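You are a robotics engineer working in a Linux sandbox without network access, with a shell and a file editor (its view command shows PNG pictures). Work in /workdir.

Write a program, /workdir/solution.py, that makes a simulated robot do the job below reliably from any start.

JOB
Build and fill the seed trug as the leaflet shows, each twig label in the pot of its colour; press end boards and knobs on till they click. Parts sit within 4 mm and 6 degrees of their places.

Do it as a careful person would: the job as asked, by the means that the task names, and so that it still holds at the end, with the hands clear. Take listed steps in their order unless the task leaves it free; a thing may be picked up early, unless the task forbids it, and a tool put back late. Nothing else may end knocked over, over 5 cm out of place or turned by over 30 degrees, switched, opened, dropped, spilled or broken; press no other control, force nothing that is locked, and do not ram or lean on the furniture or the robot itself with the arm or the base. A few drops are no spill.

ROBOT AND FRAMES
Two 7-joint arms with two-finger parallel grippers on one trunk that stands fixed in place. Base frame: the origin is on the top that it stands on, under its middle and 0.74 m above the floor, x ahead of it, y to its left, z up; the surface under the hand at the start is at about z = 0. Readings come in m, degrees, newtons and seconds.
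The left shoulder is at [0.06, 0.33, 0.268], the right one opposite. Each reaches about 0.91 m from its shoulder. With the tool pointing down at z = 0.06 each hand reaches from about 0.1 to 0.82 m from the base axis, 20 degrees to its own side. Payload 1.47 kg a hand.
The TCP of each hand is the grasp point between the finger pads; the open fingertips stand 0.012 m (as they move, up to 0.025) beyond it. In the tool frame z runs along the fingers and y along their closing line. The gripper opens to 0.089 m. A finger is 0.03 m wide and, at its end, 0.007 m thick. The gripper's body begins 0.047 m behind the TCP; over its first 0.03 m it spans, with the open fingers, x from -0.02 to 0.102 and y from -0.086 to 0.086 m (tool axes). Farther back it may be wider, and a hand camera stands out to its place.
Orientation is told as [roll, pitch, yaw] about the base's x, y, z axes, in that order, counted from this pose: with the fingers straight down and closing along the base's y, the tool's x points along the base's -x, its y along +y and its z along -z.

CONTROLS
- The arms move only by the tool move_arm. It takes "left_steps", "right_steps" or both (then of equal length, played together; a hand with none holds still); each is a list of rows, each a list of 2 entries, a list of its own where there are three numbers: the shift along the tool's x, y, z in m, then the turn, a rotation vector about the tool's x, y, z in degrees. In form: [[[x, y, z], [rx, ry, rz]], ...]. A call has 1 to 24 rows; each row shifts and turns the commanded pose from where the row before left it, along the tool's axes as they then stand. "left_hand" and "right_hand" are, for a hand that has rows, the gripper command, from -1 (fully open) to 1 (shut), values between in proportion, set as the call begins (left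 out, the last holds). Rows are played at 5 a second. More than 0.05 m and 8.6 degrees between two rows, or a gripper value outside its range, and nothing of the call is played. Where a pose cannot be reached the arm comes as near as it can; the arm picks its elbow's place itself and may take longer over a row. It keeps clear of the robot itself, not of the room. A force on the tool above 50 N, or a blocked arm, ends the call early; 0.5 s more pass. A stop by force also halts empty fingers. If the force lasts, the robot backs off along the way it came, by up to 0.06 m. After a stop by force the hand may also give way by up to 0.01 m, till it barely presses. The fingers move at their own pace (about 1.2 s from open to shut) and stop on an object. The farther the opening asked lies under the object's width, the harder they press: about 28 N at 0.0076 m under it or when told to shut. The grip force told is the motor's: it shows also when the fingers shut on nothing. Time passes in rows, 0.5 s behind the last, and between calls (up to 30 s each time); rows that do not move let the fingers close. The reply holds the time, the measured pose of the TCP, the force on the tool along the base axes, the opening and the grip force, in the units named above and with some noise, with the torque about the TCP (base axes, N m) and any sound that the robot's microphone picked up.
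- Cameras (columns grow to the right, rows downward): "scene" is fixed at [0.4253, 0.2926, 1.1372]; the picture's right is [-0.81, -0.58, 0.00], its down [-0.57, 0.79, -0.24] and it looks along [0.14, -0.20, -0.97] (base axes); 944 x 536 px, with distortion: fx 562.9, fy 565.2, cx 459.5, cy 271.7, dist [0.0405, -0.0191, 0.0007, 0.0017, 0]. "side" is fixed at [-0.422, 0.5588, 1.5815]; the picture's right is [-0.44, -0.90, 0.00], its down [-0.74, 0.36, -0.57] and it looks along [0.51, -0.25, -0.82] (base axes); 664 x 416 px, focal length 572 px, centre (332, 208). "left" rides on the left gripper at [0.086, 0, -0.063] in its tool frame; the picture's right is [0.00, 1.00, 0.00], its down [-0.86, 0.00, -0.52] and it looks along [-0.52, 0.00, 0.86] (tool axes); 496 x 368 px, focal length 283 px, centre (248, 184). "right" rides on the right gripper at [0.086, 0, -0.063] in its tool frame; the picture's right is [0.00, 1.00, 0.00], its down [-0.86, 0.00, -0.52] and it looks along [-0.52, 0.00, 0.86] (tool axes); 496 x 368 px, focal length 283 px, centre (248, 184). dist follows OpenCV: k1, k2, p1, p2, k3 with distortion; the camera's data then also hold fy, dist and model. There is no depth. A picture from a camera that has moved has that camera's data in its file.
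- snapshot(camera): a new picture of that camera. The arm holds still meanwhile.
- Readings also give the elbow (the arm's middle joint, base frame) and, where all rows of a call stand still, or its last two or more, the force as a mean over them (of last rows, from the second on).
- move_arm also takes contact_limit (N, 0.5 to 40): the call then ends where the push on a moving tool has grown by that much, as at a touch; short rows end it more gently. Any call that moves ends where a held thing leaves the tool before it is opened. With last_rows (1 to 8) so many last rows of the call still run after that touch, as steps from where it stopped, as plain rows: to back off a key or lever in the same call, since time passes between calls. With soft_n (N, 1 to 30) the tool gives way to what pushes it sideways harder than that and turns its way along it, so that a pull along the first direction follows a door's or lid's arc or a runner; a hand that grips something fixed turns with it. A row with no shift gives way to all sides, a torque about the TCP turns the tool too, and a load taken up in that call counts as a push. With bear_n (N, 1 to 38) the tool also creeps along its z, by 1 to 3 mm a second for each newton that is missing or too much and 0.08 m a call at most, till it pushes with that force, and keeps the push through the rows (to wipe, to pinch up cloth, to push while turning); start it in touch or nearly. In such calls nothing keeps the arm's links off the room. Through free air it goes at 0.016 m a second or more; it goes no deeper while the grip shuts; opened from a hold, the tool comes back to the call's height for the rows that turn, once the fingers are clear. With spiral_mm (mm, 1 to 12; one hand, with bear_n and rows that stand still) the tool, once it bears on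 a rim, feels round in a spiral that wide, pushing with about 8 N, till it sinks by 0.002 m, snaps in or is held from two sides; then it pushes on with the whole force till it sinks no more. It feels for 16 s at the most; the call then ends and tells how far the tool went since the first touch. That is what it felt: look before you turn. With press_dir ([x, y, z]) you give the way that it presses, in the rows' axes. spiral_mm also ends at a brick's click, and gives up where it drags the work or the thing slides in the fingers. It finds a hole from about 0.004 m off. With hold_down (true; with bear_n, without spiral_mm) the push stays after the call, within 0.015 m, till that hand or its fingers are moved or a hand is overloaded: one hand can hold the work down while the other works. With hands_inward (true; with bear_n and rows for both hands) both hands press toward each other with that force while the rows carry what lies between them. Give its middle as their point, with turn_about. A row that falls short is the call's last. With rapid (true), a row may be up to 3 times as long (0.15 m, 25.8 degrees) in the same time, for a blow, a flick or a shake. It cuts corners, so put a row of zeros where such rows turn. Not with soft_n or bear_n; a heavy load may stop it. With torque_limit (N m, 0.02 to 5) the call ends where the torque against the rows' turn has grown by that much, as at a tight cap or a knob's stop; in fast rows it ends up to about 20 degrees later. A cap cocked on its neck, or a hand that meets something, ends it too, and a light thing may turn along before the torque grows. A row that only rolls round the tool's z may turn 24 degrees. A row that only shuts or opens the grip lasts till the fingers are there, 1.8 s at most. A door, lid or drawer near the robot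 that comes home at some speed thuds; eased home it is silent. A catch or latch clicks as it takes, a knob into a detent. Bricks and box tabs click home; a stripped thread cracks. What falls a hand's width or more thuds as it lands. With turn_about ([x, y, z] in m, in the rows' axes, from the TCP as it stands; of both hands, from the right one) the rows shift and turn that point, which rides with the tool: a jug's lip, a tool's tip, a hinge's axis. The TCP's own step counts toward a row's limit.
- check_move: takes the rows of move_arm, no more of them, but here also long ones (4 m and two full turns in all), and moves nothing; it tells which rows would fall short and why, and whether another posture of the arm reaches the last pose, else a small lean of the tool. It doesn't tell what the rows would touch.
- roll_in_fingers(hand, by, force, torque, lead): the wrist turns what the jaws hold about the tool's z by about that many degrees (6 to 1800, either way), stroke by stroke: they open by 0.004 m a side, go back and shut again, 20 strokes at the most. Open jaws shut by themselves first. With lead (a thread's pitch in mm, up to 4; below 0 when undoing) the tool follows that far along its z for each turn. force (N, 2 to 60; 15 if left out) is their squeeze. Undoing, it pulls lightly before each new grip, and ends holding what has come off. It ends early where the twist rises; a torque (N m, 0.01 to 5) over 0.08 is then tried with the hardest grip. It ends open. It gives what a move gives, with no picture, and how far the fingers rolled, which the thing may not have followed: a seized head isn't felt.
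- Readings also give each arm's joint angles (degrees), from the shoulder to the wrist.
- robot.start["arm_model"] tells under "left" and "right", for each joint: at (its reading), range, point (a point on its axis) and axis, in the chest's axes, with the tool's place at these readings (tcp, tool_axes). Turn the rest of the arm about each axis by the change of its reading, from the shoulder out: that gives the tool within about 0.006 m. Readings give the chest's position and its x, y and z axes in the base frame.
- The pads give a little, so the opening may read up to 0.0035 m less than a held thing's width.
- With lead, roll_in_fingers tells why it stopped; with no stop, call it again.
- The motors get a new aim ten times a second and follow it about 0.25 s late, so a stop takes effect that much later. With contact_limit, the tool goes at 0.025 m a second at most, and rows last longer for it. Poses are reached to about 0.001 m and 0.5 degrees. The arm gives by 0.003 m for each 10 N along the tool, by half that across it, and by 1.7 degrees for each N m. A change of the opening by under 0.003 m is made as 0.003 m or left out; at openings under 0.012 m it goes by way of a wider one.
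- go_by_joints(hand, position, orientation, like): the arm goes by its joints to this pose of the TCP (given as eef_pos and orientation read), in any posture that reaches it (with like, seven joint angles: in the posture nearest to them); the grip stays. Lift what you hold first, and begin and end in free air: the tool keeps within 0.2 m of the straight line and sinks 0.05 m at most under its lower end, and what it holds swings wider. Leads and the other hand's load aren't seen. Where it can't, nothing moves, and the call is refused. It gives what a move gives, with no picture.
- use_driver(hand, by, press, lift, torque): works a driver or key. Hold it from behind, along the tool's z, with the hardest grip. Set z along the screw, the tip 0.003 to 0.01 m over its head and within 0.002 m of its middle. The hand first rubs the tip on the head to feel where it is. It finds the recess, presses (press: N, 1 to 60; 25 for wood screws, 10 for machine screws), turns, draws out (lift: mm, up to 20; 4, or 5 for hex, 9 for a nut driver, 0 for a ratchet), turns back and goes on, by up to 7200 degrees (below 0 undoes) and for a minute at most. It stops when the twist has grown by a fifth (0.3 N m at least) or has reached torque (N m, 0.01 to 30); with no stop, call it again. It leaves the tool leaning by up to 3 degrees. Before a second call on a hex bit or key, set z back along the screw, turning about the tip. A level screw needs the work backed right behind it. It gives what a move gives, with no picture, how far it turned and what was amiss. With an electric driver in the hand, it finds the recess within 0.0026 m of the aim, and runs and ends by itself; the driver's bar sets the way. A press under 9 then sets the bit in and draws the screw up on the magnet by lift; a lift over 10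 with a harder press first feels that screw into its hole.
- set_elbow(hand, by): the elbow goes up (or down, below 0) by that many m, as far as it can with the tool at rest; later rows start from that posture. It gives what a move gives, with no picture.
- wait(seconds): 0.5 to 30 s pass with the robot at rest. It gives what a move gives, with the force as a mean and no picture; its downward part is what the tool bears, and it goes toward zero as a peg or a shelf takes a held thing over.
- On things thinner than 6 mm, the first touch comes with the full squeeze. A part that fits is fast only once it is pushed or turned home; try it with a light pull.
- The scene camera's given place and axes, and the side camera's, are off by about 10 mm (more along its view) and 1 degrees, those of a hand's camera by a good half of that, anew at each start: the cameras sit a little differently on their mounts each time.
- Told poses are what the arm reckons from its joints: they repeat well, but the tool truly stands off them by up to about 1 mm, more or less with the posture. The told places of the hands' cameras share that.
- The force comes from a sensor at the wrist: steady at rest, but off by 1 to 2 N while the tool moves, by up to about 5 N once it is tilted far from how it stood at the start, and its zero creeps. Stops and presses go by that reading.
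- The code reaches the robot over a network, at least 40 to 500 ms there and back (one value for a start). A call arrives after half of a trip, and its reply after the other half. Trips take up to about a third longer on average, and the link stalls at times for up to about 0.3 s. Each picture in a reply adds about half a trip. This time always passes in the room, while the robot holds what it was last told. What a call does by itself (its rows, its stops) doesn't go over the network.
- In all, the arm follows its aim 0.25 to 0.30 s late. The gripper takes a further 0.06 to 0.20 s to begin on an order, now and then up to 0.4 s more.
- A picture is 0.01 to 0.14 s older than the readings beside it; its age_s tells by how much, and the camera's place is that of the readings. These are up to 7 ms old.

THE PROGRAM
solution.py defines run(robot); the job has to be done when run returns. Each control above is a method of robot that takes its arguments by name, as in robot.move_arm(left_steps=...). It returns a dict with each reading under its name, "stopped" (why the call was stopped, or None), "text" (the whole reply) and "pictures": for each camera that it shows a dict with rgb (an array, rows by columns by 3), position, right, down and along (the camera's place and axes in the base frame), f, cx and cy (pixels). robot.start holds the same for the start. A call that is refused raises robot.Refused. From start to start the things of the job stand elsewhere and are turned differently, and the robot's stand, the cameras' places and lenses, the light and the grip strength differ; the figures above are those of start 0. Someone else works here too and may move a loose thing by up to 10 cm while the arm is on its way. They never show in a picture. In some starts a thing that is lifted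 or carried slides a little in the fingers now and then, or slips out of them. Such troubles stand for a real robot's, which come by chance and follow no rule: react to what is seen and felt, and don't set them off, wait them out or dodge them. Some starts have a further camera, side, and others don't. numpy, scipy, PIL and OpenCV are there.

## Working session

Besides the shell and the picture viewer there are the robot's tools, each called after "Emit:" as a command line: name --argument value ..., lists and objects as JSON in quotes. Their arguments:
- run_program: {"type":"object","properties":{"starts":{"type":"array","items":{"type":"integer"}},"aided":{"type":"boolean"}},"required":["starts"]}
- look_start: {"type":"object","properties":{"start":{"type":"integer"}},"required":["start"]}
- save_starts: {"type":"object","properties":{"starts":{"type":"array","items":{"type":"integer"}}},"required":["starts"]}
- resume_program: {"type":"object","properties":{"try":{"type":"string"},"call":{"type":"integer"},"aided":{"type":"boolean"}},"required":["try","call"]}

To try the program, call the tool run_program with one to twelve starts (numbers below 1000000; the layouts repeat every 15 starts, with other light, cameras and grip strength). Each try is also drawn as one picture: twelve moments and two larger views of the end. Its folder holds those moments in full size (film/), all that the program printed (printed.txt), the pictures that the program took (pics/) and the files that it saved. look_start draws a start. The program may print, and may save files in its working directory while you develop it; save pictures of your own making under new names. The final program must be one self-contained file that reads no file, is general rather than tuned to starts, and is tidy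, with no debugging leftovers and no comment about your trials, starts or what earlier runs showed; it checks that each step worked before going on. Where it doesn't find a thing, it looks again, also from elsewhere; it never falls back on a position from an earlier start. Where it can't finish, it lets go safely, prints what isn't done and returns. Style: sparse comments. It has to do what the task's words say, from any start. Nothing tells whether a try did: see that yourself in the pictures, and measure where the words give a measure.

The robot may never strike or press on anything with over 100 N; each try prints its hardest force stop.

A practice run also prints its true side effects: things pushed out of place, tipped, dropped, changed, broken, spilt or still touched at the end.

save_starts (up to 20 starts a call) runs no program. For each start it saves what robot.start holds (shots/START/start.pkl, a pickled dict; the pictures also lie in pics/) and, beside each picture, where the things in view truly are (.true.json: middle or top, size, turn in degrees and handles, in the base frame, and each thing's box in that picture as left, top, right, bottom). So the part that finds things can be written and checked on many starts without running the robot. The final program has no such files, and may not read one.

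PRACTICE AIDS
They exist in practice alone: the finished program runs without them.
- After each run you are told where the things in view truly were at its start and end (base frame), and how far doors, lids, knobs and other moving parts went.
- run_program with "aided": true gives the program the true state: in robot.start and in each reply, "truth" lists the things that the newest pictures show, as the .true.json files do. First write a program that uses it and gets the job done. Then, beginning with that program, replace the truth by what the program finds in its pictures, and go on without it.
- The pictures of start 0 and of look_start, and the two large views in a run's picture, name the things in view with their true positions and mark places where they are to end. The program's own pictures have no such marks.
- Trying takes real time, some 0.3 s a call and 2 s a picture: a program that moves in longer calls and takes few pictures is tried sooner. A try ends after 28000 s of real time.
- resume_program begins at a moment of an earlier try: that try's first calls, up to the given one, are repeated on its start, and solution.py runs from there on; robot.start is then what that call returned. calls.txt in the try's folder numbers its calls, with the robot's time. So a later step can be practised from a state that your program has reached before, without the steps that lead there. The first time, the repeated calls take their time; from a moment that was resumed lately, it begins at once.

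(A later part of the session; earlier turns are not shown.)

```bash
cd /workdir && cat tools.py && cat fitlib.py && ls runs runs/007* runs/007*/pics shots/0 shots/0/pics
```

```text
import numpy as np, json, pickle, cv2, glob, os
from PIL import Image
def load_cam(png):
    c=json.load(open(png.replace('.png','.json')))
    c['rgb']=np.array(Image.open(png).convert('RGB'))
    return c
def ray(c,uv):
    uv=np.atleast_2d(np.array(uv,float))
    K=np.array([[c['f'],0,c['cx']],[0,c.get('fy',c['f']),c['cy']],[0,0,1]])
    n=cv2.undistortPoints(uv.reshape(-1,1,2),K,np.array(c.get('dist',[0]*5),float)).reshape(-1,2)
    return n[:,:1]*np.array(c['right'])+n[:,1:]*np.array(c['down'])+np.array(c['along'])
def onz(c,uv,z):
    d=ray(c,uv);p=np.array(c['position']);return p+d*((z-p[2])/d[:,2:])
def tri(obs):
    A=np.zeros((3,3));b=np.zeros(3)
    for c,uv in obs:
        d=ray(c,uv)[0];d/=np.linalg.norm(d);M=np.eye(3)-np.outer(d,d);A+=M;b+=M@np.array(c['position'])
    return np.linalg.solve(A,b)
def sheet(files,out,cols=3,scale=1.0):
    ims=[Image.open(f).convert('RGB') if isinstance(f,str) else Image.fromarray(f) for f in files]
    ims=[i.resize((int(i.width*scale),int(i.height*scale)),Image.LANCZOS) for i in ims]
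    w=max(i.width for i in ims);h=max(i.height for i in ims)
    W=Image.new('RGB',(w*cols,h*((len(ims)+cols-1)//cols)))
    for k,i in enumerate(ims): W.paste(i,((k%cols)*w,(k//cols)*h))
    W.save(out)
def zoom(c,crop,S=4,gamma=0.6,grid=20):
    im=c['rgb'] if isinstance(c,dict) else c
    im=(255*(im/255.)**gamma).astype(np.uint8)
    x0,y0,x1,y1=crop
    im=cv2.resize(im[y0:y1,x0:x1],None,fx=S,fy=S,interpolation=cv2.INTER_CUBIC)
    if grid:
        for x in range(-(-x0//grid)*grid,x1,grid):
            X=int((x-x0+.5)*S);cv2.line(im,(X,0),(X,8),(255,255,0),1);cv2.putText(im,str(x),(X-12,20),0,.4,(255,255,0),1)
        for y in range(-(-y0//grid)*grid,y1,grid):
            Y=int((y-y0+.5)*S);cv2.line(im,(0,Y),(8,Y),(255,255,0),1);cv2.putText(im,str(y),(10,Y+4),0,.4,(255,255,0),1)
    return im
import numpy as np, cv2
from scipy.spatial.transform import Rotation as Rot
from scipy.optimize import least_squares
from tools import *
def Rz(a):
    c,s=np.cos(np.radians(a)),np.sin(np.radians(a)); return np.array([[c,-s,0],[s,c,0],[0,0,1.]])
def campose(c,m):
    M=np.array([c['right'],c['down'],c['along']],float).T
    u,_,v=np.linalg.svd(M);M=u@v
    return np.array(c['position'])+M@np.array(m[:3])*1e-3, M@Rot.from_rotvec(m[3:6],degrees=True).as_matrix()
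def proj(c,m,P):
    p,M=campose(c,m);Q=(P-p)@M
    f=c['f']*(1+(m[6]*1e-3 if len(m)>6 else 0))
    return np.c_[Q[:,0]/Q[:,2]*f+c['cx']-.5,Q[:,1]/Q[:,2]*f+c['cy']-.5],Q[:,2]
def fixed(c,m):
    p,M=campose(c,m);d=dict(c);d.update(position=p,right=M[:,0],down=M[:,1],along=M[:,2],cx=c['cx']-.5,cy=c['cy']-.5);return d
def prism(poly,lo,hi,axes=(0,1,2),n=12,closed=True,side=True):
    """edge samples (point,tangent) and the planes for occlusion"""
    poly=np.array(poly,float);P=[];T=[]
    def lift(q,h):
        o=np.zeros(3);o[axes[0]],o[axes[1]],o[axes[2]]=q[0],q[1],h;return o
    def seg(a,b,k):
        for t in (np.arange(k)+.5)/k*.8+.1: P.append(a+(b-a)*t);T.append((b-a)/np.linalg.norm(b-a))
    for i in range(len(poly)):
        a,b=poly[i],poly[(i+1)%len(poly)]
        k=n[i] if hasattr(n,'__len__') else n
        for h in (lo,hi): seg(lift(a,h),lift(b,h),k)
        if side: seg(lift(a,lo),lift(a,hi),2)
    return np.array(P),np.array(T)
def rect(x0,x1,y0,y1): return [(x0,y0),(x1,y0),(x1,y1),(x0,y1)]
def circle(c,r,z,n=32):
    a=np.arange(n)*2*np.pi/n
    return np.c_[c[0]+r*np.cos(a),c[1]+r*np.sin(a),np.full(n,z)],np.c_[-np.sin(a),np.cos(a),np.zeros(n)]
def hull(poly,lo,hi,axes=(0,1,2)):
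    from scipy.spatial import ConvexHull
    V=np.zeros((2*len(poly),3));V[:,axes[0]]=list(np.array(poly)[:,0])*2;V[:,axes[1]]=list(np.array(poly)[:,1])*2;V[:,axes[2]]=[lo]*len(poly)+[hi]*len(poly)
    return np.unique(np.round(ConvexHull(V).equations,7),axis=0)
def hidden(P,eye,hulls,eps=1e-4):
    out=np.zeros(len(P),bool);D=eye-P
    for H in hulls:
        a=P@H[:,:3].T+H[:,3]+eps;b=D@H[:,:3].T
        with np.errstate(all='ignore'): t=-a/b
        t0=np.max(np.where(b<0,t,0),1).clip(0);t1=np.min(np.where(b>0,t,1),1)
        out|=(t0<t1)&~np.any((b==0)&(a>0),1)
    return out
def search(img,uv,nrm,L):
    s=np.arange(-L-1,L+1.01,.5);tg=np.c_[-nrm[:,1],nrm[:,0]]
    prof=0
    for k in (-1.5,-.5,.5,1.5):
        X=(uv[:,None]+tg[:,None]*k+nrm[:,None]*s[None,:,None]).astype(np.float32)
        prof=prof+cv2.remap(img,X[...,0],X[...,1],cv2.INTER_CUBIC,borderMode=cv2.BORDER_REPLICATE)/4
    g=np.linalg.norm(prof[:,2:]-prof[:,:-2],axis=2);s=s[1:-1]
    pk=(g[:,1:-1]>=g[:,2:])&(g[:,1:-1]>g[:,:-2])
    sc=g[:,1:-1]*pk*np.exp(-.5*(s[1:-1]/(.7*L))**2)
    i=sc.argmax(1)+1;r=np.arange(len(i));a,b,c=g[r,i-1],g[r,i],g[r,i+1]
    return s[i]+.25*(a-c)/(a-2*b+c-1e-9),b*(sc.max(1)>0)
def fingermask(c):
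    m=np.zeros(c['rgb'].shape[:2],np.uint8)
    cv2.fillPoly(m,[np.array([(104,232),(130,232),(146,285),(116,368),(0,368),(0,325),(35,325)]),np.array([(358,232),(386,232),(455,325),(496,325),(496,368),(378,368),(343,285)])],1);return m
def fit(cams,model,par,free,m,Ls=(8,5,3,2,1.5),fitm=False,thr=10,verbose=True):
    """model(par)->P,T,hulls(local),R,t"""
    par=dict(par);m=np.array(m,float)
    for L in Ls:
        P,T,H,R,t=model(par);obs=[]
        for c in cams:
            W=P@R.T+t;uv,z=proj(c,m,W);uv2,_=proj(c,m,W+T@R.T*1e-3);d=uv2-uv;ln=np.linalg.norm(d,axis=1);d/=ln[:,None]+1e-9
            ok=(z>.03)&(uv[:,0]>4)&(uv[:,0]<491)&(uv[:,1]>4)&(uv[:,1]<363)&(ln*z/c['f']>3e-4)
            ok&=~hidden(P,(campose(c,m)[0]-t)@R,H)
            i=np.where(ok)[0];i=i[c.get('mask',fingermask(c))[uv[i,1].astype(int),uv[i,0].astype(int)]==0]
            if len(i)<3: continue
            n=np.c_[-d[i,1],d[i,0]];s,g=search(c['rgb'].astype(np.float32),uv[i],n,L);k=g>thr
            obs.append((c,i[k],uv[i][k]+n[k]*s[k,None],n[k],np.minimum(g[k]/40,1)))
        def res(x):
            q=dict(par);q.update(zip(free,x));mm=x[len(free):] if fitm else m
            P,T,H,R,t=model(q);W=P@R.T+t
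            return np.concatenate([((proj(c,mm,W[i])[0]-u)*n).sum(1)*w for c,i,u,n,w in obs]+[(x[:len(free)]-x0[:len(free)])*0.02])
        x0=np.array([par[k] for k in free]+(list(m) if fitm else []),float)
        r=least_squares(res,x0,loss='cauchy',f_scale=max(.25,L/6),diff_step=None,max_nfev=15)
        par.update(zip(free,r.x))
        if fitm: m=r.x[len(free):]
    if verbose:
        sd=np.sqrt(np.diag(np.linalg.pinv(r.jac.T@r.jac)))*.3
        print(' '.join(f'{k}={par[k]:.2f}±{s:.2f}' for k,s in zip(free,sd)),'| m',np.round(m,2),np.round(sd[len(free):],2),'n',len(r.fun),'med',round(np.median(abs(r.fun)),3))
    return par,m
def draw(c,m,models,S=3,crop=None):
    im=cv2.resize(c['rgb'],None,fx=S,fy=S,interpolation=cv2.INTER_CUBIC)
    for P,T,H,R,t in models:
        uv,z=proj(c,m,P@R.T+t);ok=(z>.03)&~hidden(P,(campose(c,m)[0]-t)@R,H)&(abs(uv).max(1)<2000)
        for u in (uv[ok]+.5)*S-.5: cv2.circle(im,(int(round(u[0])),int(round(u[1]))),1,(255,0,255),-1)
    if crop: im=im[crop[1]*S:crop[3]*S,crop[0]*S:crop[2]*S]
    return im
def pack(edges,hulls,q,z=0):
    P=np.vstack([e[0] for e in edges])*1e-3;T=np.vstack([e[1] for e in edges])
    return P,T,[h*[1,1,1,1e-3] for h in hulls],Rz(q['yaw'])@Rot.from_euler('xy',[q.get('rx',0),q.get('ry',0)],degrees=True).as_matrix(),np.array([q['x'],q['y'],q.get('z',0)])*1e-3
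runs:
002_start13
003_start0
004_start3
005_start0
006_start0
007_start5

runs/007_start5:
calls.txt
film
film.png
pics
printed.txt
solution.py

runs/007_start5/pics:
000_left.json
000_left.png
000_right.json
000_right.png
000_scene.json
000_scene.png
000_side.json
000_side.png
007_scene.json
007_scene.png

shots/0:
pics
start.pkl

shots/0/pics:
000_left.json
000_left.png
000_left.true.json
000_right.json
000_right.png
000_right.true.json
000_scene.json
000_scene.png
000_scene.true.json
000_side.json
000_side.png
000_side.true.json
```

View /workdir/runs/007_start5/pics/007_scene.png

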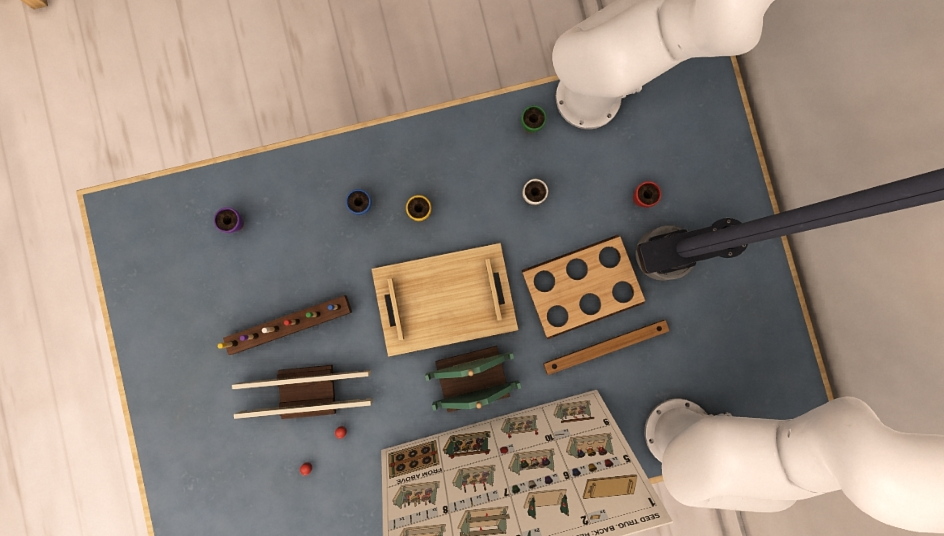

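View /workdir/start0/pics/000_scene.png

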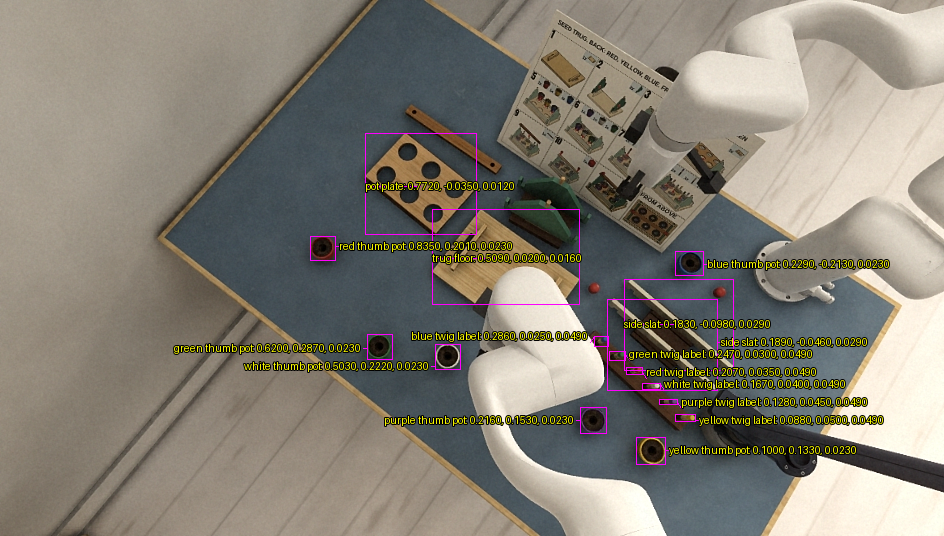

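```bash
cd /workdir && cat shots/0/pics/000_scene.true.json | head -c 3000; echo; cat runs/007_start5/calls.txt | cut -c1-300; cat runs/007_start5/printed.txt; cat runs/007_start5/pics/007_scene.json
```

```text
{"time_s": 0.0, "things": [{"name": "trug floor", "centre": [0.509, 0.02, 0.016], "size": [0.25, 0.168, 0.032], "yaw": 0.0, "tilt": 0, "foot_top_z": [0.0, 0.032], "box": [432, 209, 579, 304]}, {"name": "side slat", "centre": [0.189, -0.046, 0.029], "size": [0.246, 0.008, 0.034], "yaw": 174.0, "tilt": 0, "foot_top_z": [0.012, 0.046], "box": [607, 299, 717, 390]}, {"name": "side slat", "centre": [0.183, -0.098, 0.029], "size": [0.246, 0.008, 0.034], "yaw": 174.0, "tilt": 0, "foot_top_z": [0.012, 0.046], "box": [624, 279, 733, 370]}, {"name": "pot plate", "centre": [0.772, -0.035, 0.012], "size": [0.198, 0.13, 0.006], "yaw": 177.0, "tilt": 0, "foot_top_z": [0.009, 0.015], "box": [365, 133, 476, 234]}, {"name": "red thumb pot", "centre": [0.835, 0.201, 0.023], "size": [0.047, 0.047, 0.046], "yaw": 154.0, "tilt": 0, "foot_top_z": [0.0, 0.047], "box": [310, 236, 335, 260]}, {"name": "red twig label", "centre": [0.207, 0.035, 0.049], "size": [0.009, 0.009, 0.088], "yaw": 173.0, "tilt": 0, "foot_top_z": [0.005, 0.093], "box": [626, 367, 642, 374]}, {"name": "yellow thumb pot", "centre": [0.1, 0.133, 0.023], "size": [0.047, 0.047, 0.046], "yaw": -73.0, "tilt": 0, "foot_top_z": [0.0, 0.047], "box": [636, 437, 665, 464]}, {"name": "yellow twig label", "centre": [0.088, 0.05, 0.049], "size": [0.009, 0.009, 0.088], "yaw": 173.0, "tilt": 0, "foot_top_z": [0.005, 0.093], "box": [675, 414, 695, 421]}, {"name": "blue thumb pot", "centre": [0.229, -0.213, 0.023], "size": [0.047, 0.047, 0.046], "yaw": -89.0, "tilt": 0, "foot_top_z": [0.0, 0.047], "box": [675, 251, 703, 275]}, {"name":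 "blue twig label", "centre": [0.286, 0.025, 0.049], "size": [0.009, 0.009, 0.088], "yaw": 173.0, "tilt": 0, "foot_top_z": [0.005, 0.093], "box": [594, 336, 608, 346]}, {"name": "purple thumb pot", "centre": [0.216, 0.153, 0.023], "size": [0.047, 0.047, 0.046], "yaw": 89.0, "tilt": 0, "foot_top_z": [0.0, 0.047], "box": [580, 407, 606, 433]}, {"name": "purple twig label", "centre": [0.128, 0.045, 0.049], "size": [0.009, 0.009, 0.088], "yaw": 173.0, "tilt": 0, "foot_top_z": [0.005, 0.093], "box": [659, 399, 677, 404]}, {"name": "white thumb pot", "centre": [0.503, 0.222, 0.023], "size": [0.047, 0.047, 0.046], "yaw": 51.0, "tilt": 0, "foot_top_z": [0.0, 0.047], "box": [435, 344, 460, 369]}, {"name": "white twig label", "centre": [0.167, 0.04, 0.049], "size": [0.009, 0.009, 0.088], "yaw": 173.0, "tilt": 0, "foot_top_z": [0.005, 0.093], "box": [642, 383, 660, 389]}, {"name": "green thumb pot", "centre": [0.62, 0.287, 0.023], "size": [0.047, 0.047, 0.046], "yaw": 168.0, "tilt": 0, "foot_top_z": [0.0, 0.047], "box": [367, 334, 392, 359]}, {"name": "green twig label", "centre": [0.247, 0.03, 0.049], "size": [0.009, 0.009, 0.088], "yaw": 173.0, "tilt": 0, "foot_top_z": [0.005, 0.093], "box": [609, 351, 625, 360]}]}
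1 1.5 s move_arm
2 5.5 s go_by_joints
3 7.0 s move_arm
4 11.2 s go_by_joints
5 11.5 s snapshot
left [0.151 0.669 0.326] 4.0 [-72.3, -25.0, -2.0, 124.9, -1.0, 80.1, 1.1] [0.1507, 0.6684, 0.3257] None
right [ 0.151 -0.669  0.326] 4.199999999999999 [-72.5, -25.1, -2.0, 125.1, -0.9, 79.9, 0.7] [0.1505, -0.6684, 0.3251] None
{"position": [0.4073, 0.011, 1.1043], "right": [-0.9679, 0.2515, 0.0], "down": [0.2507, 0.965, -0.0766], "along": [-0.0193, -0.0741, -0.9971], "f": 572.9, "cx": 459.5, "cy": 271.7, "fy": 575.2, "dist": [0.0405, -0.0191, 0.0007, 0.0017, 0], "model": "radial", "age_s": 0.024}
```

Emit:
run_program --starts '[15,16,17,18,19,21,22,23,24,25,26,27]' --aided true

```text
start 15: the program ran to its end; ended at 11 s after 5 calls; force stops 0; side effects: none; picture: runs/008_start15/film.png
truly, at the start (base frame, m): trug floor middle [0.509, 0.02, 0.016], turned 0.0 degrees; side slat middle [0.189, -0.046, 0.029], turned 174.0 degrees; side slat middle [0.183, -0.097, 0.029], turned 174.0 degrees; pot plate middle [0.772, -0.035, 0.012], turned 177.0 degrees; red thumb pot middle [0.835, 0.201, 0.023], turned 154.0 degrees; red twig label middle [0.207, 0.035, 0.049], turned 173.0 degrees; yellow thumb pot middle [0.1, 0.133, 0.023], turned -73.0 degrees; yellow twig label middle [0.088, 0.05, 0.049], turned 173.0 degrees; blue thumb pot middle [0.229, -0.213, 0.023], turned -89.0 degrees; blue twig label middle [0.286, 0.025, 0.049], turned 173.0 degrees; purple thumb pot middle [0.216, 0.153, 0.023], turned 89.0 degrees; purple twig label middle [0.128, 0.045, 0.049], turned 173.0 degrees; white thumb pot middle [0.503, 0.222, 0.023], turned 51.0 degrees; white twig label middle [0.167, 0.04, 0.049], turned 173.0 degrees; green thumb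 pot middle [0.62, 0.287, 0.023], turned 168.0 degrees; green twig label middle [0.247, 0.03, 0.049], turned 173.0 degrees
truly, at the end (base frame, m): trug floor middle [0.509, 0.02, 0.016], turned 0.0 degrees; side slat middle [0.189, -0.046, 0.029], turned 174.0 degrees; side slat middle [0.183, -0.097, 0.029], turned 174.0 degrees; pot plate middle [0.772, -0.035, 0.012], turned 177.0 degrees; red thumb pot middle [0.835, 0.201, 0.023], turned 154.0 degrees; red twig label middle [0.207, 0.035, 0.049], turned 173.0 degrees; yellow thumb pot middle [0.1, 0.133, 0.023], turned -73.0 degrees; yellow twig label middle [0.088, 0.05, 0.049], turned 173.0 degrees; blue thumb pot middle [0.229, -0.213, 0.023], turned -89.0 degrees; blue twig label middle [0.286, 0.025, 0.049], turned 173.0 degrees; purple thumb pot middle [0.216, 0.153, 0.023], turned 89.0 degrees; purple twig label middle [0.128, 0.045, 0.049], turned 173.0 degrees; white thumb pot middle [0.503, 0.222, 0.023], turned 51.0 degrees; white twig label middle [0.167, 0.04, 0.049], turned 173.0 degrees; green thumb pot middle [0.62, 0.287, 0.023], turned 168.0 degrees; green twig label middle [0.247, 0.03, 0.049], turned 173.0 degrees
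left [0.151 0.669 0.326] 4.1 [-72.4, -24.9, -2.1, 124.8, -0.9, 80.2, 1.0] [0.1507, 0.6686, 0.3261] None
right [ 0.151 -0.669  0.326] 3.8000000000000007 [-72.8, -25.0, -1.9, 125.0, -0.7, 80.0, 1.0] [0.1506, -0.6686, 0.3255] None

start 16: the program ran to its end; ended at 12 s after 5 calls; force stops 0; side effects: none; picture: runs/008_start16/film.png
truly, at the start (base frame, m): trug floor middle [0.496, 0.037, 0.016], turned 174.0 degrees; side slat middle [0.193, -0.119, 0.029], turned 171.0 degrees; side slat middle [0.185, -0.17, 0.029], turned 171.0 degrees; pot plate middle [0.755, -0.022, 0.012], turned 180.0 degrees; red thumb pot middle [0.859, 0.095, 0.023], turned -100.0 degrees; red twig label middle [0.247, -0.037, 0.049], turned -180.0 degrees; yellow thumb pot middle [0.459, 0.231, 0.023], turned -129.0 degrees; yellow twig label middle [0.127, -0.038, 0.049], turned -180.0 degrees; blue thumb pot middle [0.276, 0.287, 0.023], turned -94.0 degrees; blue twig label middle [0.327, -0.037, 0.049], turned -180.0 degrees; purple thumb pot middle [0.252, 0.16, 0.023], turned 23.0 degrees; purple twig label middle [0.167, -0.038, 0.049], turned -180.0 degrees; white thumb pot middle [0.668, 0.266, 0.023], turned -144.0 degrees; white twig label middle [0.207, -0.038, 0.049], turned -180.0 degrees; green thumb pot middle [0.717, 0.145, 0.023], turned 153.0 degrees; green twig label middle [0.287, -0.037, 0.049], turned -180.0 degrees
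truly, at the end (base frame, m): trug floor middle [0.496, 0.037, 0.016], turned 174.0 degrees; side slat middle [0.193, -0.119, 0.029], turned 171.0 degrees; side slat middle [0.185, -0.17, 0.029], turned 171.0 degrees; pot plate middle [0.755, -0.022, 0.012], turned 180.0 degrees; red thumb pot middle [0.859, 0.095, 0.023], turned -100.0 degrees; red twig label middle [0.247, -0.037, 0.049], turned -180.0 degrees; yellow thumb pot middle [0.459, 0.231, 0.023], turned -129.0 degrees; yellow twig label middle [0.127, -0.038, 0.049], turned -180.0 degrees; blue thumb pot middle [0.276, 0.287, 0.023], turned -94.0 degrees; blue twig label middle [0.327, -0.037, 0.049], turned -180.0 degrees; purple thumb pot middle [0.252, 0.16, 0.023], turned 23.0 degrees; purple twig label middle [0.167, -0.038, 0.049], turned -180.0 degrees; white thumb pot middle [0.668, 0.266, 0.023], turned -144.0 degrees; white twig label middle [0.207, -0.038, 0.049], turned -180.0 degrees; green thumb pot middle [0.717, 0.145, 0.023], turned 153.0 degrees; green twig label middle [0.287, -0.037, 0.049], turned -180.0 degrees
left [0.151 0.669 0.326] 3.8999999999999995 [-72.4, -25.2, -2.3, 125.1, -0.7, 79.9, 0.8] [0.1502, 0.6687, 0.326] None
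right [ 0.151 -0.669  0.326] 3.8999999999999995 [-72.7, -25.1, -1.9, 125.0, -0.7, 79.9, 0.6] [0.1501, -0.6688, 0.3262] None

start 17: the program ran to its end; ended at 11 s after 5 calls; force stops 0; side effects: none; picture: runs/008_start17/film.png
truly, at the start (base frame, m): trug floor middle [0.487, 0.025, 0.016], turned -178.0 degrees; side slat middle [0.198, -0.038, 0.029], turned 176.0 degrees; side slat middle [0.195, -0.09, 0.029], turned 176.0 degrees; pot plate middle [0.746, -0.041, 0.012], turned -180.0 degrees; red thumb pot middle [0.664, 0.1, 0.023], turned -39.0 degrees; red twig label middle [0.238, 0.041, 0.049], turned 169.0 degrees; yellow thumb pot middle [0.442, 0.183, 0.023], turned -71.0 degrees; yellow twig label middle [0.12, 0.064, 0.049], turned 169.0 degrees; blue thumb pot middle [0.208, 0.241, 0.023], turned 140.0 degrees; blue twig label middle [0.316, 0.025, 0.049], turned 169.0 degrees; purple thumb pot middle [0.305, -0.145, 0.023], turned 11.0 degrees; purple twig label middle [0.159, 0.056, 0.049], turned 169.0 degrees; white thumb pot middle [0.606, 0.207, 0.023], turned -84.0 degrees; white twig label middle [0.198, 0.048, 0.049], turned 169.0 degrees; green thumb pot middle [0.912, 0.132, 0.023], turned -4.0 degrees; green twig label middle [0.277, 0.033, 0.049], turned 169.0 degrees
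truly, at the end (base frame, m): trug floor middle [0.487, 0.025, 0.016], turned -178.0 degrees; side slat middle [0.198, -0.038, 0.029], turned 176.0 degrees; side slat middle [0.195, -0.09, 0.029], turned 176.0 degrees; pot plate middle [0.746, -0.041, 0.012], turned -180.0 degrees; red thumb pot middle [0.664, 0.1, 0.023], turned -39.0 degrees; red twig label middle [0.238, 0.041, 0.049], turned 169.0 degrees; yellow thumb pot middle [0.442, 0.183, 0.023], turned -71.0 degrees; yellow twig label middle [0.12, 0.064, 0.049], turned 169.0 degrees; blue thumb pot middle [0.208, 0.241, 0.023], turned 140.0 degrees; blue twig label middle [0.316, 0.025, 0.049], turned 169.0 degrees; purple thumb pot middle [0.305, -0.145, 0.023], turned 11.0 degrees; purple twig label middle [0.159, 0.056, 0.049], turned 169.0 degrees; white thumb pot middle [0.606, 0.207, 0.023], turned -84.0 degrees; white twig label middle [0.198, 0.048, 0.049], turned 169.0 degrees; green thumb pot middle [0.912, 0.132, 0.023], turned -4.0 degrees; green twig label middle [0.277, 0.033, 0.049], turned 169.0 degrees
left [0.151 0.669 0.326] 4.1 [-72.4, -25.1, -2.3, 125.2, -0.7, 79.8, 0.9] [0.1504, 0.6688, 0.3253] None
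right [ 0.151 -0.668  0.326] 3.8000000000000007 [-73.7, -25.1, -1.2, 125.1, -0.4, 79.9, 0.4] [0.1503, -0.6685, 0.3255] None

start 18: the program ran to its end; ended at 11 s after 5 calls; force stops 0; side effects: none; picture: runs/008_start18/film.png
truly, at the start (base frame, m): trug floor middle [0.456, 0.104, 0.016], turned -88.0 degrees; side slat middle [0.192, -0.037, 0.029], turned 179.0 degrees; side slat middle [0.191, -0.089, 0.029], turned 179.0 degrees; pot plate middle [0.737, 0.013, 0.012], turned -165.0 degrees; red thumb pot middle [0.867, 0.168, 0.023], turned -97.0 degrees; red twig label middle [0.196, 0.066, 0.049], turned -179.0 degrees; yellow thumb pot middle [0.236, 0.156, 0.023], turned 157.0 degrees; yellow twig label middle [0.076, 0.064, 0.049], turned -179.0 degrees; blue thumb pot middle [0.13, -0.196, 0.023], turned 86.0 degrees; blue twig label middle [0.276, 0.067, 0.049], turned -179.0 degrees; purple thumb pot middle [0.221, 0.276, 0.023], turned 23.0 degrees; purple twig label middle [0.116, 0.065, 0.049], turned -179.0 degrees; white thumb pot middle [0.737, 0.19, 0.023], turned -103.0 degrees; white twig label middle [0.156, 0.066, 0.049], turned -179.0 degrees; green thumb pot middle [0.602, 0.192, 0.023], turned -141.0 degrees; green twig label middle [0.236, 0.067, 0.049], turned -179.0 degrees
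truly, at the end (base frame, m): trug floor middle [0.456, 0.104, 0.016], turned -88.0 degrees; side slat middle [0.192, -0.037, 0.029], turned 179.0 degrees; side slat middle [0.191, -0.089, 0.029], turned 179.0 degrees; pot plate middle [0.737, 0.013, 0.012], turned -165.0 degrees; red thumb pot middle [0.867, 0.168, 0.023], turned -97.0 degrees; red twig label middle [0.196, 0.066, 0.049], turned -179.0 degrees; yellow thumb pot middle [0.236, 0.156, 0.023], turned 157.0 degrees; yellow twig label middle [0.076, 0.064, 0.049], turned -179.0 degrees; blue thumb pot middle [0.13, -0.196, 0.023], turned 86.0 degrees; blue twig label middle [0.276, 0.067, 0.049], turned -179.0 degrees; purple thumb pot middle [0.221, 0.276, 0.023], turned 23.0 degrees; purple twig label middle [0.116, 0.065, 0.049], turned -179.0 degrees; white thumb pot middle [0.737, 0.19, 0.023], turned -103.0 degrees; white twig label middle [0.156, 0.066, 0.049], turned -179.0 degrees; green thumb pot middle [0.602, 0.192, 0.023], turned -141.0 degrees; green twig label middle [0.236, 0.067, 0.049], turned -179.0 degrees
left [0.151 0.669 0.326] 3.9000000000000004 [-72.4, -24.9, -2.1, 125.0, -0.9, 80.0, 0.8] [0.1502, 0.6689, 0.3257] None
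right [ 0.151 -0.668  0.326] 3.9000000000000004 [-72.9, -25.1, -1.6, 125.2, -0.9, 79.9, 0.8] [0.1502, -0.6681, 0.3254] None

start 19: the program ran to its end; ended at 11 s after 5 calls; force stops 0; side effects: none; picture: runs/008_start19/film.png
truly, at the start (base frame, m): trug floor middle [0.475, 0.033, 0.016], turned -179.0 degrees; side slat middle [0.199, -0.074, 0.029], turned -167.0 degrees; side slat middle [0.21, -0.124, 0.029], turned -167.0 degrees; pot plate middle [0.743, -0.071, 0.012], turned 168.0 degrees; red thumb pot middle [0.843, -0.239, 0.023], turned -87.0 degrees; red twig label middle [0.222, 0.035, 0.049], turned 166.0 degrees; yellow thumb pot middle [0.434, 0.292, 0.023], turned 154.0 degrees; yellow twig label middle [0.106, 0.064, 0.049], turned 166.0 degrees; blue thumb pot middle [0.136, 0.195, 0.023], turned 119.0 degrees; blue twig label middle [0.3, 0.015, 0.049], turned 166.0 degrees; purple thumb pot middle [0.337, 0.213, 0.023], turned 96.0 degrees; purple twig label middle [0.145, 0.054, 0.049], turned 166.0 degrees; white thumb pot middle [0.602, 0.193, 0.023], turned 179.0 degrees; white twig label middle [0.184, 0.044, 0.049], turned 166.0 degrees; green thumb pot middle [0.729, 0.149, 0.023], turned 135.0 degrees; green twig label middle [0.261, 0.025, 0.049], turned 166.0 degrees
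truly, at the end (base frame, m): trug floor middle [0.475, 0.033, 0.016], turned -179.0 degrees; side slat middle [0.199, -0.074, 0.029], turned -167.0 degrees; side slat middle [0.21, -0.124, 0.029], turned -167.0 degrees; pot plate middle [0.743, -0.071, 0.012], turned 168.0 degrees; red thumb pot middle [0.843, -0.239, 0.023], turned -87.0 degrees; red twig label middle [0.222, 0.035, 0.049], turned 166.0 degrees; yellow thumb pot middle [0.434, 0.292, 0.023], turned 154.0 degrees; yellow twig label middle [0.106, 0.064, 0.049], turned 166.0 degrees; blue thumb pot middle [0.136, 0.195, 0.023], turned 119.0 degrees; blue twig label middle [0.3, 0.015, 0.049], turned 166.0 degrees; purple thumb pot middle [0.337, 0.213, 0.023], turned 96.0 degrees; purple twig label middle [0.145, 0.054, 0.049], turned 166.0 degrees; white thumb pot middle [0.602, 0.193, 0.023], turned 179.0 degrees; white twig label middle [0.184, 0.044, 0.049], turned 166.0 degrees; green thumb pot middle [0.729, 0.149, 0.023], turned 135.0 degrees; green twig label middle [0.261, 0.025, 0.049], turned 166.0 degrees
left [0.151 0.669 0.326] 3.9000000000000004 [-72.8, -25.2, -1.9, 125.1, -0.6, 79.8, 0.6] [0.1503, 0.6687, 0.3259] None
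right [ 0.151 -0.668  0.326] 3.8000000000000007 [-72.4, -25.1, -2.3, 125.1, -0.7, 80.0, 0.8] [0.1502, -0.6682, 0.3257] None

start 21: the program ran to its end; ended at 11 s after 5 calls; force stops 0; side effects: none; picture: runs/008_start21/film.png
truly, at the start (base frame, m): trug floor middle [0.488, 0.125, 0.016], turned -172.0 degrees; side slat middle [0.222, -0.049, 0.029], turned 178.0 degrees; side slat middle [0.22, -0.101, 0.029], turned 178.0 degrees; pot plate middle [0.769, -0.028, 0.012], turned -171.0 degrees; red thumb pot middle [0.844, 0.216, 0.023], turned 81.0 degrees; red twig label middle [0.214, 0.032, 0.049], turned -178.0 degrees; yellow thumb pot middle [0.196, 0.23, 0.023], turned -122.0 degrees; yellow twig label middle [0.094, 0.028, 0.049], turned -178.0 degrees; blue thumb pot middle [0.21, -0.207, 0.023], turned 44.0 degrees; blue twig label middle [0.294, 0.035, 0.049], turned -178.0 degrees; purple thumb pot middle [0.287, 0.208, 0.023], turned -121.0 degrees; purple twig label middle [0.134, 0.029, 0.049], turned -178.0 degrees; white thumb pot middle [0.663, 0.276, 0.023], turned -62.0 degrees; white twig label middle [0.174, 0.031, 0.049], turned -178.0 degrees; green thumb pot middle [0.748, 0.139, 0.023], turned -115.0 degrees; green twig label middle [0.254, 0.034, 0.049], turned -178.0 degrees
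truly, at the end (base frame, m): trug floor middle [0.488, 0.125, 0.016], turned -172.0 degrees; side slat middle [0.222, -0.049, 0.029], turned 178.0 degrees; side slat middle [0.22, -0.101, 0.029], turned 178.0 degrees; pot plate middle [0.769, -0.028, 0.012], turned -171.0 degrees; red thumb pot middle [0.844, 0.216, 0.023], turned 81.0 degrees; red twig label middle [0.214, 0.032, 0.049], turned -178.0 degrees; yellow thumb pot middle [0.196, 0.23, 0.023], turned -122.0 degrees; yellow twig label middle [0.094, 0.028, 0.049], turned -178.0 degrees; blue thumb pot middle [0.21, -0.207, 0.023], turned 44.0 degrees; blue twig label middle [0.294, 0.035, 0.049], turned -178.0 degrees; purple thumb pot middle [0.287, 0.208, 0.023], turned -121.0 degrees; purple twig label middle [0.134, 0.029, 0.049], turned -178.0 degrees; white thumb pot middle [0.663, 0.276, 0.023], turned -62.0 degrees; white twig label middle [0.174, 0.031, 0.049], turned -178.0 degrees; green thumb pot middle [0.748, 0.139, 0.023], turned -115.0 degrees; green twig label middle [0.254, 0.034, 0.049], turned -178.0 degrees
left [0.151 0.668 0.326] 3.9 [-72.9, -25.0, -1.8, 125.0, -0.5, 80.1, 0.5] [0.1502, 0.6682, 0.3255] None
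right [ 0.151 -0.669  0.326] 4.2 [-72.7, -25.0, -1.9, 124.9, -0.8, 80.0, 0.9] [0.1507, -0.669, 0.3257] None

start 22: the program ran to its end; ended at 11 s after 5 calls; force stops 0; side effects: none; picture: runs/008_start22/film.png
truly, at the start (base frame, m): trug floor middle [0.444, 0.221, 0.016], turned -27.0 degrees; side slat middle [0.205, -0.049, 0.029], turned 180.0 degrees; side slat middle [0.205, -0.101, 0.029], turned 180.0 degrees; pot plate middle [0.778, -0.007, 0.012], turned -160.0 degrees; red thumb pot middle [0.851, 0.159, 0.023], turned 21.0 degrees; red twig label middle [0.27, 0.007, 0.049], turned -179.0 degrees; yellow thumb pot middle [0.236, 0.104, 0.023], turned 37.0 degrees; yellow twig label middle [0.15, 0.006, 0.049], turned -179.0 degrees; blue thumb pot middle [0.139, 0.245, 0.023], turned -52.0 degrees; blue twig label middle [0.35, 0.008, 0.049], turned -179.0 degrees; purple thumb pot middle [0.102, 0.128, 0.023], turned 84.0 degrees; purple twig label middle [0.19, 0.006, 0.049], turned -179.0 degrees; white thumb pot middle [0.559, -0.001, 0.023], turned -87.0 degrees; white twig label middle [0.23, 0.007, 0.049], turned -179.0 degrees; green thumb pot middle [0.663, 0.292, 0.023], turned -68.0 degrees; green twig label middle [0.31, 0.007, 0.049], turned -179.0 degrees
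truly, at the end (base frame, m): trug floor middle [0.444, 0.221, 0.016], turned -27.0 degrees; side slat middle [0.205, -0.049, 0.029], turned 180.0 degrees; side slat middle [0.205, -0.101, 0.029], turned 180.0 degrees; pot plate middle [0.778, -0.007, 0.012], turned -160.0 degrees; red thumb pot middle [0.851, 0.159, 0.023], turned 21.0 degrees; red twig label middle [0.27, 0.007, 0.049], turned -179.0 degrees; yellow thumb pot middle [0.236, 0.104, 0.023], turned 37.0 degrees; yellow twig label middle [0.15, 0.006, 0.049], turned -179.0 degrees; blue thumb pot middle [0.139, 0.245, 0.023], turned -52.0 degrees; blue twig label middle [0.35, 0.008, 0.049], turned -179.0 degrees; purple thumb pot middle [0.102, 0.128, 0.023], turned 84.0 degrees; purple twig label middle [0.19, 0.006, 0.049], turned -179.0 degrees; white thumb pot middle [0.559, -0.001, 0.023], turned -87.0 degrees; white twig label middle [0.23, 0.007, 0.049], turned -179.0 degrees; green thumb pot middle [0.663, 0.292, 0.023], turned -68.0 degrees; green twig label middle [0.31, 0.007, 0.049], turned -179.0 degrees
left [0.151 0.669 0.326] 3.8 [-72.3, -25.0, -2.3, 125.0, -0.9, 80.0, 0.9] [0.1501, 0.6686, 0.3256] None
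right [ 0.151 -0.669  0.326] 3.8999999999999995 [-72.4, -25.0, -2.1, 125.0, -0.8, 80.1, 0.7] [0.1507, -0.6681, 0.3255] None

start 23: the program ran to its end; ended at 12 s after 5 calls; force stops 0; side effects: none; picture: runs/008_start23/film.png
truly, at the start (base frame, m): trug floor middle [0.59, 0.025, 0.016], turned 180.0 degrees; side slat middle [0.254, -0.045, 0.029], turned -172.0 degrees; side slat middle [0.261, -0.096, 0.029], turned -172.0 degrees; pot plate middle [0.857, -0.007, 0.012], turned 153.0 degrees; red thumb pot middle [0.865, 0.176, 0.023], turned 108.0 degrees; red twig label middle [0.295, 0.034, 0.049], turned 178.0 degrees; yellow thumb pot middle [0.372, 0.204, 0.023], turned -154.0 degrees; yellow twig label middle [0.175, 0.038, 0.049], turned 178.0 degrees; blue thumb pot middle [0.31, 0.124, 0.023], turned -96.0 degrees; blue twig label middle [0.375, 0.032, 0.049], turned 178.0 degrees; purple thumb pot middle [0.282, -0.217, 0.023], turned 77.0 degrees; purple twig label middle [0.215, 0.037, 0.049], turned 178.0 degrees; white thumb pot middle [0.41, 0.119, 0.023], turned -133.0 degrees; white twig label middle [0.255, 0.036, 0.049], turned 178.0 degrees; green thumb pot middle [0.555, 0.167, 0.023], turned -87.0 degrees; green twig label middle [0.335, 0.033, 0.049], turned 178.0 degrees
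truly, at the end (base frame, m): trug floor middle [0.59, 0.025, 0.016], turned 180.0 degrees; side slat middle [0.254, -0.045, 0.029], turned -172.0 degrees; side slat middle [0.261, -0.096, 0.029], turned -172.0 degrees; pot plate middle [0.857, -0.007, 0.012], turned 153.0 degrees; red thumb pot middle [0.865, 0.176, 0.023], turned 108.0 degrees; red twig label middle [0.295, 0.034, 0.049], turned 178.0 degrees; yellow thumb pot middle [0.372, 0.204, 0.023], turned -154.0 degrees; yellow twig label middle [0.175, 0.038, 0.049], turned 178.0 degrees; blue thumb pot middle [0.31, 0.124, 0.023], turned -96.0 degrees; blue twig label middle [0.375, 0.032, 0.049], turned 178.0 degrees; purple thumb pot middle [0.282, -0.217, 0.023], turned 77.0 degrees; purple twig label middle [0.215, 0.037, 0.049], turned 178.0 degrees; white thumb pot middle [0.41, 0.119, 0.023], turned -133.0 degrees; white twig label middle [0.255, 0.036, 0.049], turned 178.0 degrees; green thumb pot middle [0.555, 0.167, 0.023], turned -87.0 degrees; green twig label middle [0.335, 0.033, 0.049], turned 178.0 degrees
left [0.151 0.669 0.326] 4.1 [-72.5, -25.2, -1.9, 125.2, -0.9, 79.7, 1.0] [0.1507, 0.6687, 0.3255] None
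right [ 0.151 -0.668  0.326] 4.1 [-72.7, -24.9, -1.9, 124.9, -0.7, 80.1, 0.7] [0.1509, -0.6685, 0.3254] None

start 24: the program ran to its end; ended at 12 s after 5 calls; force stops 0; side effects: none; picture: runs/008_start24/film.png
truly, at the start (base frame, m): trug floor middle [0.491, 0.013, 0.016], turned 178.0 degrees; side slat middle [0.191, -0.032, 0.029], turned -180.0 degrees; side slat middle [0.191, -0.084, 0.029], turned -180.0 degrees; pot plate middle [0.75, -0.021, 0.012], turned -176.0 degrees; red thumb pot middle [0.661, 0.201, 0.023], turned 11.0 degrees; red twig label middle [0.23, 0.02, 0.049], turned 180.0 degrees; yellow thumb pot middle [0.571, 0.148, 0.023], turned 173.0 degrees; yellow twig label middle [0.11, 0.02, 0.049], turned 180.0 degrees; blue thumb pot middle [0.287, 0.117, 0.023], turned 40.0 degrees; blue twig label middle [0.31, 0.02, 0.049], turned 180.0 degrees; purple thumb pot middle [0.197, 0.177, 0.023], turned -45.0 degrees; purple twig label middle [0.15, 0.02, 0.049], turned 180.0 degrees; white thumb pot middle [0.796, 0.168, 0.023], turned 137.0 degrees; white twig label middle [0.19, 0.02, 0.049], turned 180.0 degrees; green thumb pot middle [0.665, -0.146, 0.023], turned 65.0 degrees; green twig label middle [0.27, 0.02, 0.049], turned 180.0 degrees
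truly, at the end (base frame, m): trug floor middle [0.491, 0.013, 0.016], turned 178.0 degrees; side slat middle [0.191, -0.032, 0.029], turned -180.0 degrees; side slat middle [0.191, -0.084, 0.029], turned -180.0 degrees; pot plate middle [0.75, -0.021, 0.012], turned -176.0 degrees; red thumb pot middle [0.661, 0.201, 0.023], turned 11.0 degrees; red twig label middle [0.23, 0.02, 0.049], turned 180.0 degrees; yellow thumb pot middle [0.571, 0.148, 0.023], turned 173.0 degrees; yellow twig label middle [0.11, 0.02, 0.049], turned 180.0 degrees; blue thumb pot middle [0.287, 0.117, 0.023], turned 40.0 degrees; blue twig label middle [0.31, 0.02, 0.049], turned 180.0 degrees; purple thumb pot middle [0.197, 0.177, 0.023], turned -45.0 degrees; purple twig label middle [0.15, 0.02, 0.049], turned 180.0 degrees; white thumb pot middle [0.796, 0.168, 0.023], turned 137.0 degrees; white twig label middle [0.19, 0.02, 0.049], turned 180.0 degrees; green thumb pot middle [0.665, -0.146, 0.023], turned 65.0 degrees; green twig label middle [0.27, 0.02, 0.049], turned 180.0 degrees
left [0.151 0.669 0.326] 4.0 [-72.3, -25.2, -2.2, 125.2, -0.8, 79.8, 0.9] [0.1505, 0.6683, 0.3256] None
right [ 0.151 -0.669  0.326] 3.8999999999999995 [-72.8, -25.0, -1.7, 124.9, -0.9, 80.2, 0.8] [0.1497, -0.6683, 0.326] None

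start 25: the program ran to its end; ended at 11 s after 5 calls; force stops 0; side effects: none; picture: runs/008_start25/film.png
truly, at the start (base frame, m): trug floor middle [0.486, 0.111, 0.016], turned -74.0 degrees; side slat middle [0.185, -0.118, 0.029], turned -178.0 degrees; side slat middle [0.187, -0.17, 0.029], turned -178.0 degrees; pot plate middle [0.802, -0.015, 0.012], turned 170.0 degrees; red thumb pot middle [0.87, 0.284, 0.023], turned -122.0 degrees; red twig label middle [0.224, -0.023, 0.049], turned 174.0 degrees; yellow thumb pot middle [0.233, 0.292, 0.023], turned -61.0 degrees; yellow twig label middle [0.104, -0.012, 0.049], turned 174.0 degrees; blue thumb pot middle [0.331, 0.064, 0.023], turned 1.0 degrees; blue twig label middle [0.303, -0.031, 0.049], turned 174.0 degrees; purple thumb pot middle [0.239, 0.094, 0.023], turned -123.0 degrees; purple twig label middle [0.144, -0.016, 0.049], turned 174.0 degrees; white thumb pot middle [0.668, 0.186, 0.023], turned 145.0 degrees; white twig label middle [0.184, -0.02, 0.049], turned 174.0 degrees; green thumb pot middle [0.69, 0.314, 0.023], turned 147.0 degrees; green twig label middle [0.264, -0.027, 0.049], turned 174.0 degrees
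truly, at the end (base frame, m): trug floor middle [0.486, 0.111, 0.016], turned -74.0 degrees; side slat middle [0.185, -0.118, 0.029], turned -178.0 degrees; side slat middle [0.187, -0.17, 0.029], turned -178.0 degrees; pot plate middle [0.802, -0.015, 0.012], turned 170.0 degrees; red thumb pot middle [0.87, 0.284, 0.023], turned -122.0 degrees; red twig label middle [0.224, -0.023, 0.049], turned 174.0 degrees; yellow thumb pot middle [0.233, 0.292, 0.023], turned -61.0 degrees; yellow twig label middle [0.104, -0.012, 0.049], turned 174.0 degrees; blue thumb pot middle [0.331, 0.064, 0.023], turned 1.0 degrees; blue twig label middle [0.303, -0.031, 0.049], turned 174.0 degrees; purple thumb pot middle [0.239, 0.094, 0.023], turned -123.0 degrees; purple twig label middle [0.144, -0.016, 0.049], turned 174.0 degrees; white thumb pot middle [0.668, 0.186, 0.023], turned 145.0 degrees; white twig label middle [0.184, -0.02, 0.049], turned 174.0 degrees; green thumb pot middle [0.69, 0.314, 0.023], turned 147.0 degrees; green twig label middle [0.264, -0.027, 0.049], turned 174.0 degrees
left [0.151 0.668 0.326] 3.7 [-72.4, -24.7, -2.0, 124.8, -1.0, 80.3, 1.2] [0.1509, 0.6685, 0.3256] None
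right [ 0.151 -0.669  0.326] 4.000000000000001 [-72.6, -24.8, -1.9, 124.7, -0.8, 80.2, 1.0] [0.1506, -0.6691, 0.3259] None

start 26: the program ran to its end; ended at 11 s after 5 calls; force stops 0; side effects: none; picture: runs/008_start26/film.png
truly, at the start (base frame, m): trug floor middle [0.434, -0.115, 0.016], turned -106.0 degrees; side slat middle [0.673, 0.095, 0.029], turned -17.0 degrees; side slat middle [0.688, 0.145, 0.029], turned -17.0 degrees; pot plate middle [0.194, 0.025, 0.012], turned 4.0 degrees; red thumb pot middle [0.093, -0.209, 0.023], turned 171.0 degrees; red twig label middle [0.692, -0.031, 0.049], turned 11.0 degrees; yellow thumb pot middle [0.709, -0.267, 0.023], turned 166.0 degrees; yellow twig label middle [0.809, -0.007, 0.049], turned 12.0 degrees; blue thumb pot middle [0.635, -0.197, 0.023], turned -87.0 degrees; blue twig label middle [0.613, -0.046, 0.049], turned 11.0 degrees; purple thumb pot middle [0.715, -0.163, 0.023], turned -77.0 degrees; purple twig label middle [0.77, -0.015, 0.049], turned 12.0 degrees; white thumb pot middle [0.082, -0.104, 0.023], turned 125.0 degrees; white twig label middle [0.731, -0.023, 0.049], turned 12.0 degrees; green thumb pot middle [0.258, -0.181, 0.023], turned 33.0 degrees; green twig label middle [0.653, -0.039, 0.049], turned 12.0 degrees
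truly, at the end (base frame, m): trug floor middle [0.434, -0.115, 0.016], turned -106.0 degrees; side slat middle [0.673, 0.095, 0.029], turned -17.0 degrees; side slat middle [0.688, 0.145, 0.029], turned -17.0 degrees; pot plate middle [0.194, 0.025, 0.012], turned 4.0 degrees; red thumb pot middle [0.093, -0.209, 0.023], turned 171.0 degrees; red twig label middle [0.692, -0.031, 0.049], turned 11.0 degrees; yellow thumb pot middle [0.709, -0.267, 0.023], turned 166.0 degrees; yellow twig label middle [0.809, -0.007, 0.049], turned 12.0 degrees; blue thumb pot middle [0.635, -0.197, 0.023], turned -87.0 degrees; blue twig label middle [0.613, -0.046, 0.049], turned 11.0 degrees; purple thumb pot middle [0.715, -0.163, 0.023], turned -77.0 degrees; purple twig label middle [0.77, -0.015, 0.049], turned 12.0 degrees; white thumb pot middle [0.082, -0.104, 0.023], turned 125.0 degrees; white twig label middle [0.731, -0.023, 0.049], turned 12.0 degrees; green thumb pot middle [0.258, -0.181, 0.023], turned 33.0 degrees; green twig label middle [0.653, -0.039, 0.049], turned 12.0 degrees
left [0.151 0.668 0.326] 3.9 [-71.8, -25.0, -2.7, 124.9, -1.0, 80.1, 1.1] [0.15, 0.6686, 0.3259] None
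right [ 0.151 -0.669  0.326] 4.000000000000001 [-72.6, -25.1, -2.1, 125.2, -0.7, 79.8, 1.0] [0.1502, -0.6688, 0.3257] None

start 27: the program ran to its end; ended at 11 s after 5 calls; force stops 0; side effects: none; picture: runs/008_start27/film.png
truly, at the start (base frame, m): trug floor middle [0.478, 0.02, 0.016], turned -178.0 degrees; side slat middle [0.208, -0.049, 0.029], turned 172.0 degrees; side slat middle [0.201, -0.101, 0.029], turned 172.0 degrees; pot plate middle [0.79, -0.004, 0.012], turned 164.0 degrees; red thumb pot middle [0.822, 0.212, 0.023], turned 95.0 degrees; red twig label middle [0.226, 0.027, 0.049], turned 174.0 degrees; yellow thumb pot middle [0.385, 0.18, 0.023], turned -106.0 degrees; yellow twig label middle [0.106, 0.039, 0.049], turned 174.0 degrees; blue thumb pot middle [0.197, 0.218, 0.023], turned -119.0 degrees; blue twig label middle [0.305, 0.019, 0.049], turned 174.0 degrees; purple thumb pot middle [0.088, 0.117, 0.023], turned 16.0 degrees; purple twig label middle [0.146, 0.035, 0.049], turned 174.0 degrees; white thumb pot middle [0.622, 0.237, 0.023], turned -128.0 degrees; white twig label middle [0.186, 0.031, 0.049], turned 174.0 degrees; green thumb pot middle [0.488, 0.244, 0.023], turned 174.0 degrees; green twig label middle [0.266, 0.023, 0.049], turned 174.0 degrees
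truly, at the end (base frame, m): trug floor middle [0.478, 0.02, 0.016], turned -178.0 degrees; side slat middle [0.208, -0.049, 0.029], turned 172.0 degrees; side slat middle [0.201, -0.101, 0.029], turned 172.0 degrees; pot plate middle [0.79, -0.004, 0.012], turned 164.0 degrees; red thumb pot middle [0.822, 0.212, 0.023], turned 95.0 degrees; red twig label middle [0.226, 0.027, 0.049], turned 174.0 degrees; yellow thumb pot middle [0.385, 0.18, 0.023], turned -106.0 degrees; yellow twig label middle [0.106, 0.039, 0.049], turned 174.0 degrees; blue thumb pot middle [0.197, 0.218, 0.023], turned -119.0 degrees; blue twig label middle [0.305, 0.019, 0.049], turned 174.0 degrees; purple thumb pot middle [0.088, 0.117, 0.023], turned 16.0 degrees; purple twig label middle [0.146, 0.035, 0.049], turned 174.0 degrees; white thumb pot middle [0.622, 0.237, 0.023], turned -128.0 degrees; white twig label middle [0.186, 0.031, 0.049], turned 174.0 degrees; green thumb pot middle [0.488, 0.244, 0.023], turned 174.0 degrees; green twig label middle [0.266, 0.023, 0.049], turned 174.0 degrees
left [0.151 0.669 0.326] 3.6999999999999997 [-72.5, -25.0, -2.1, 125.0, -0.8, 80.0, 0.9] [0.1501, 0.6689, 0.3257] None
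right [ 0.151 -0.668  0.326] 3.700000000000001 [-73.0, -25.2, -1.6, 125.1, -0.6, 80.0, 0.9] [0.1507, -0.668, 0.3259] None
```

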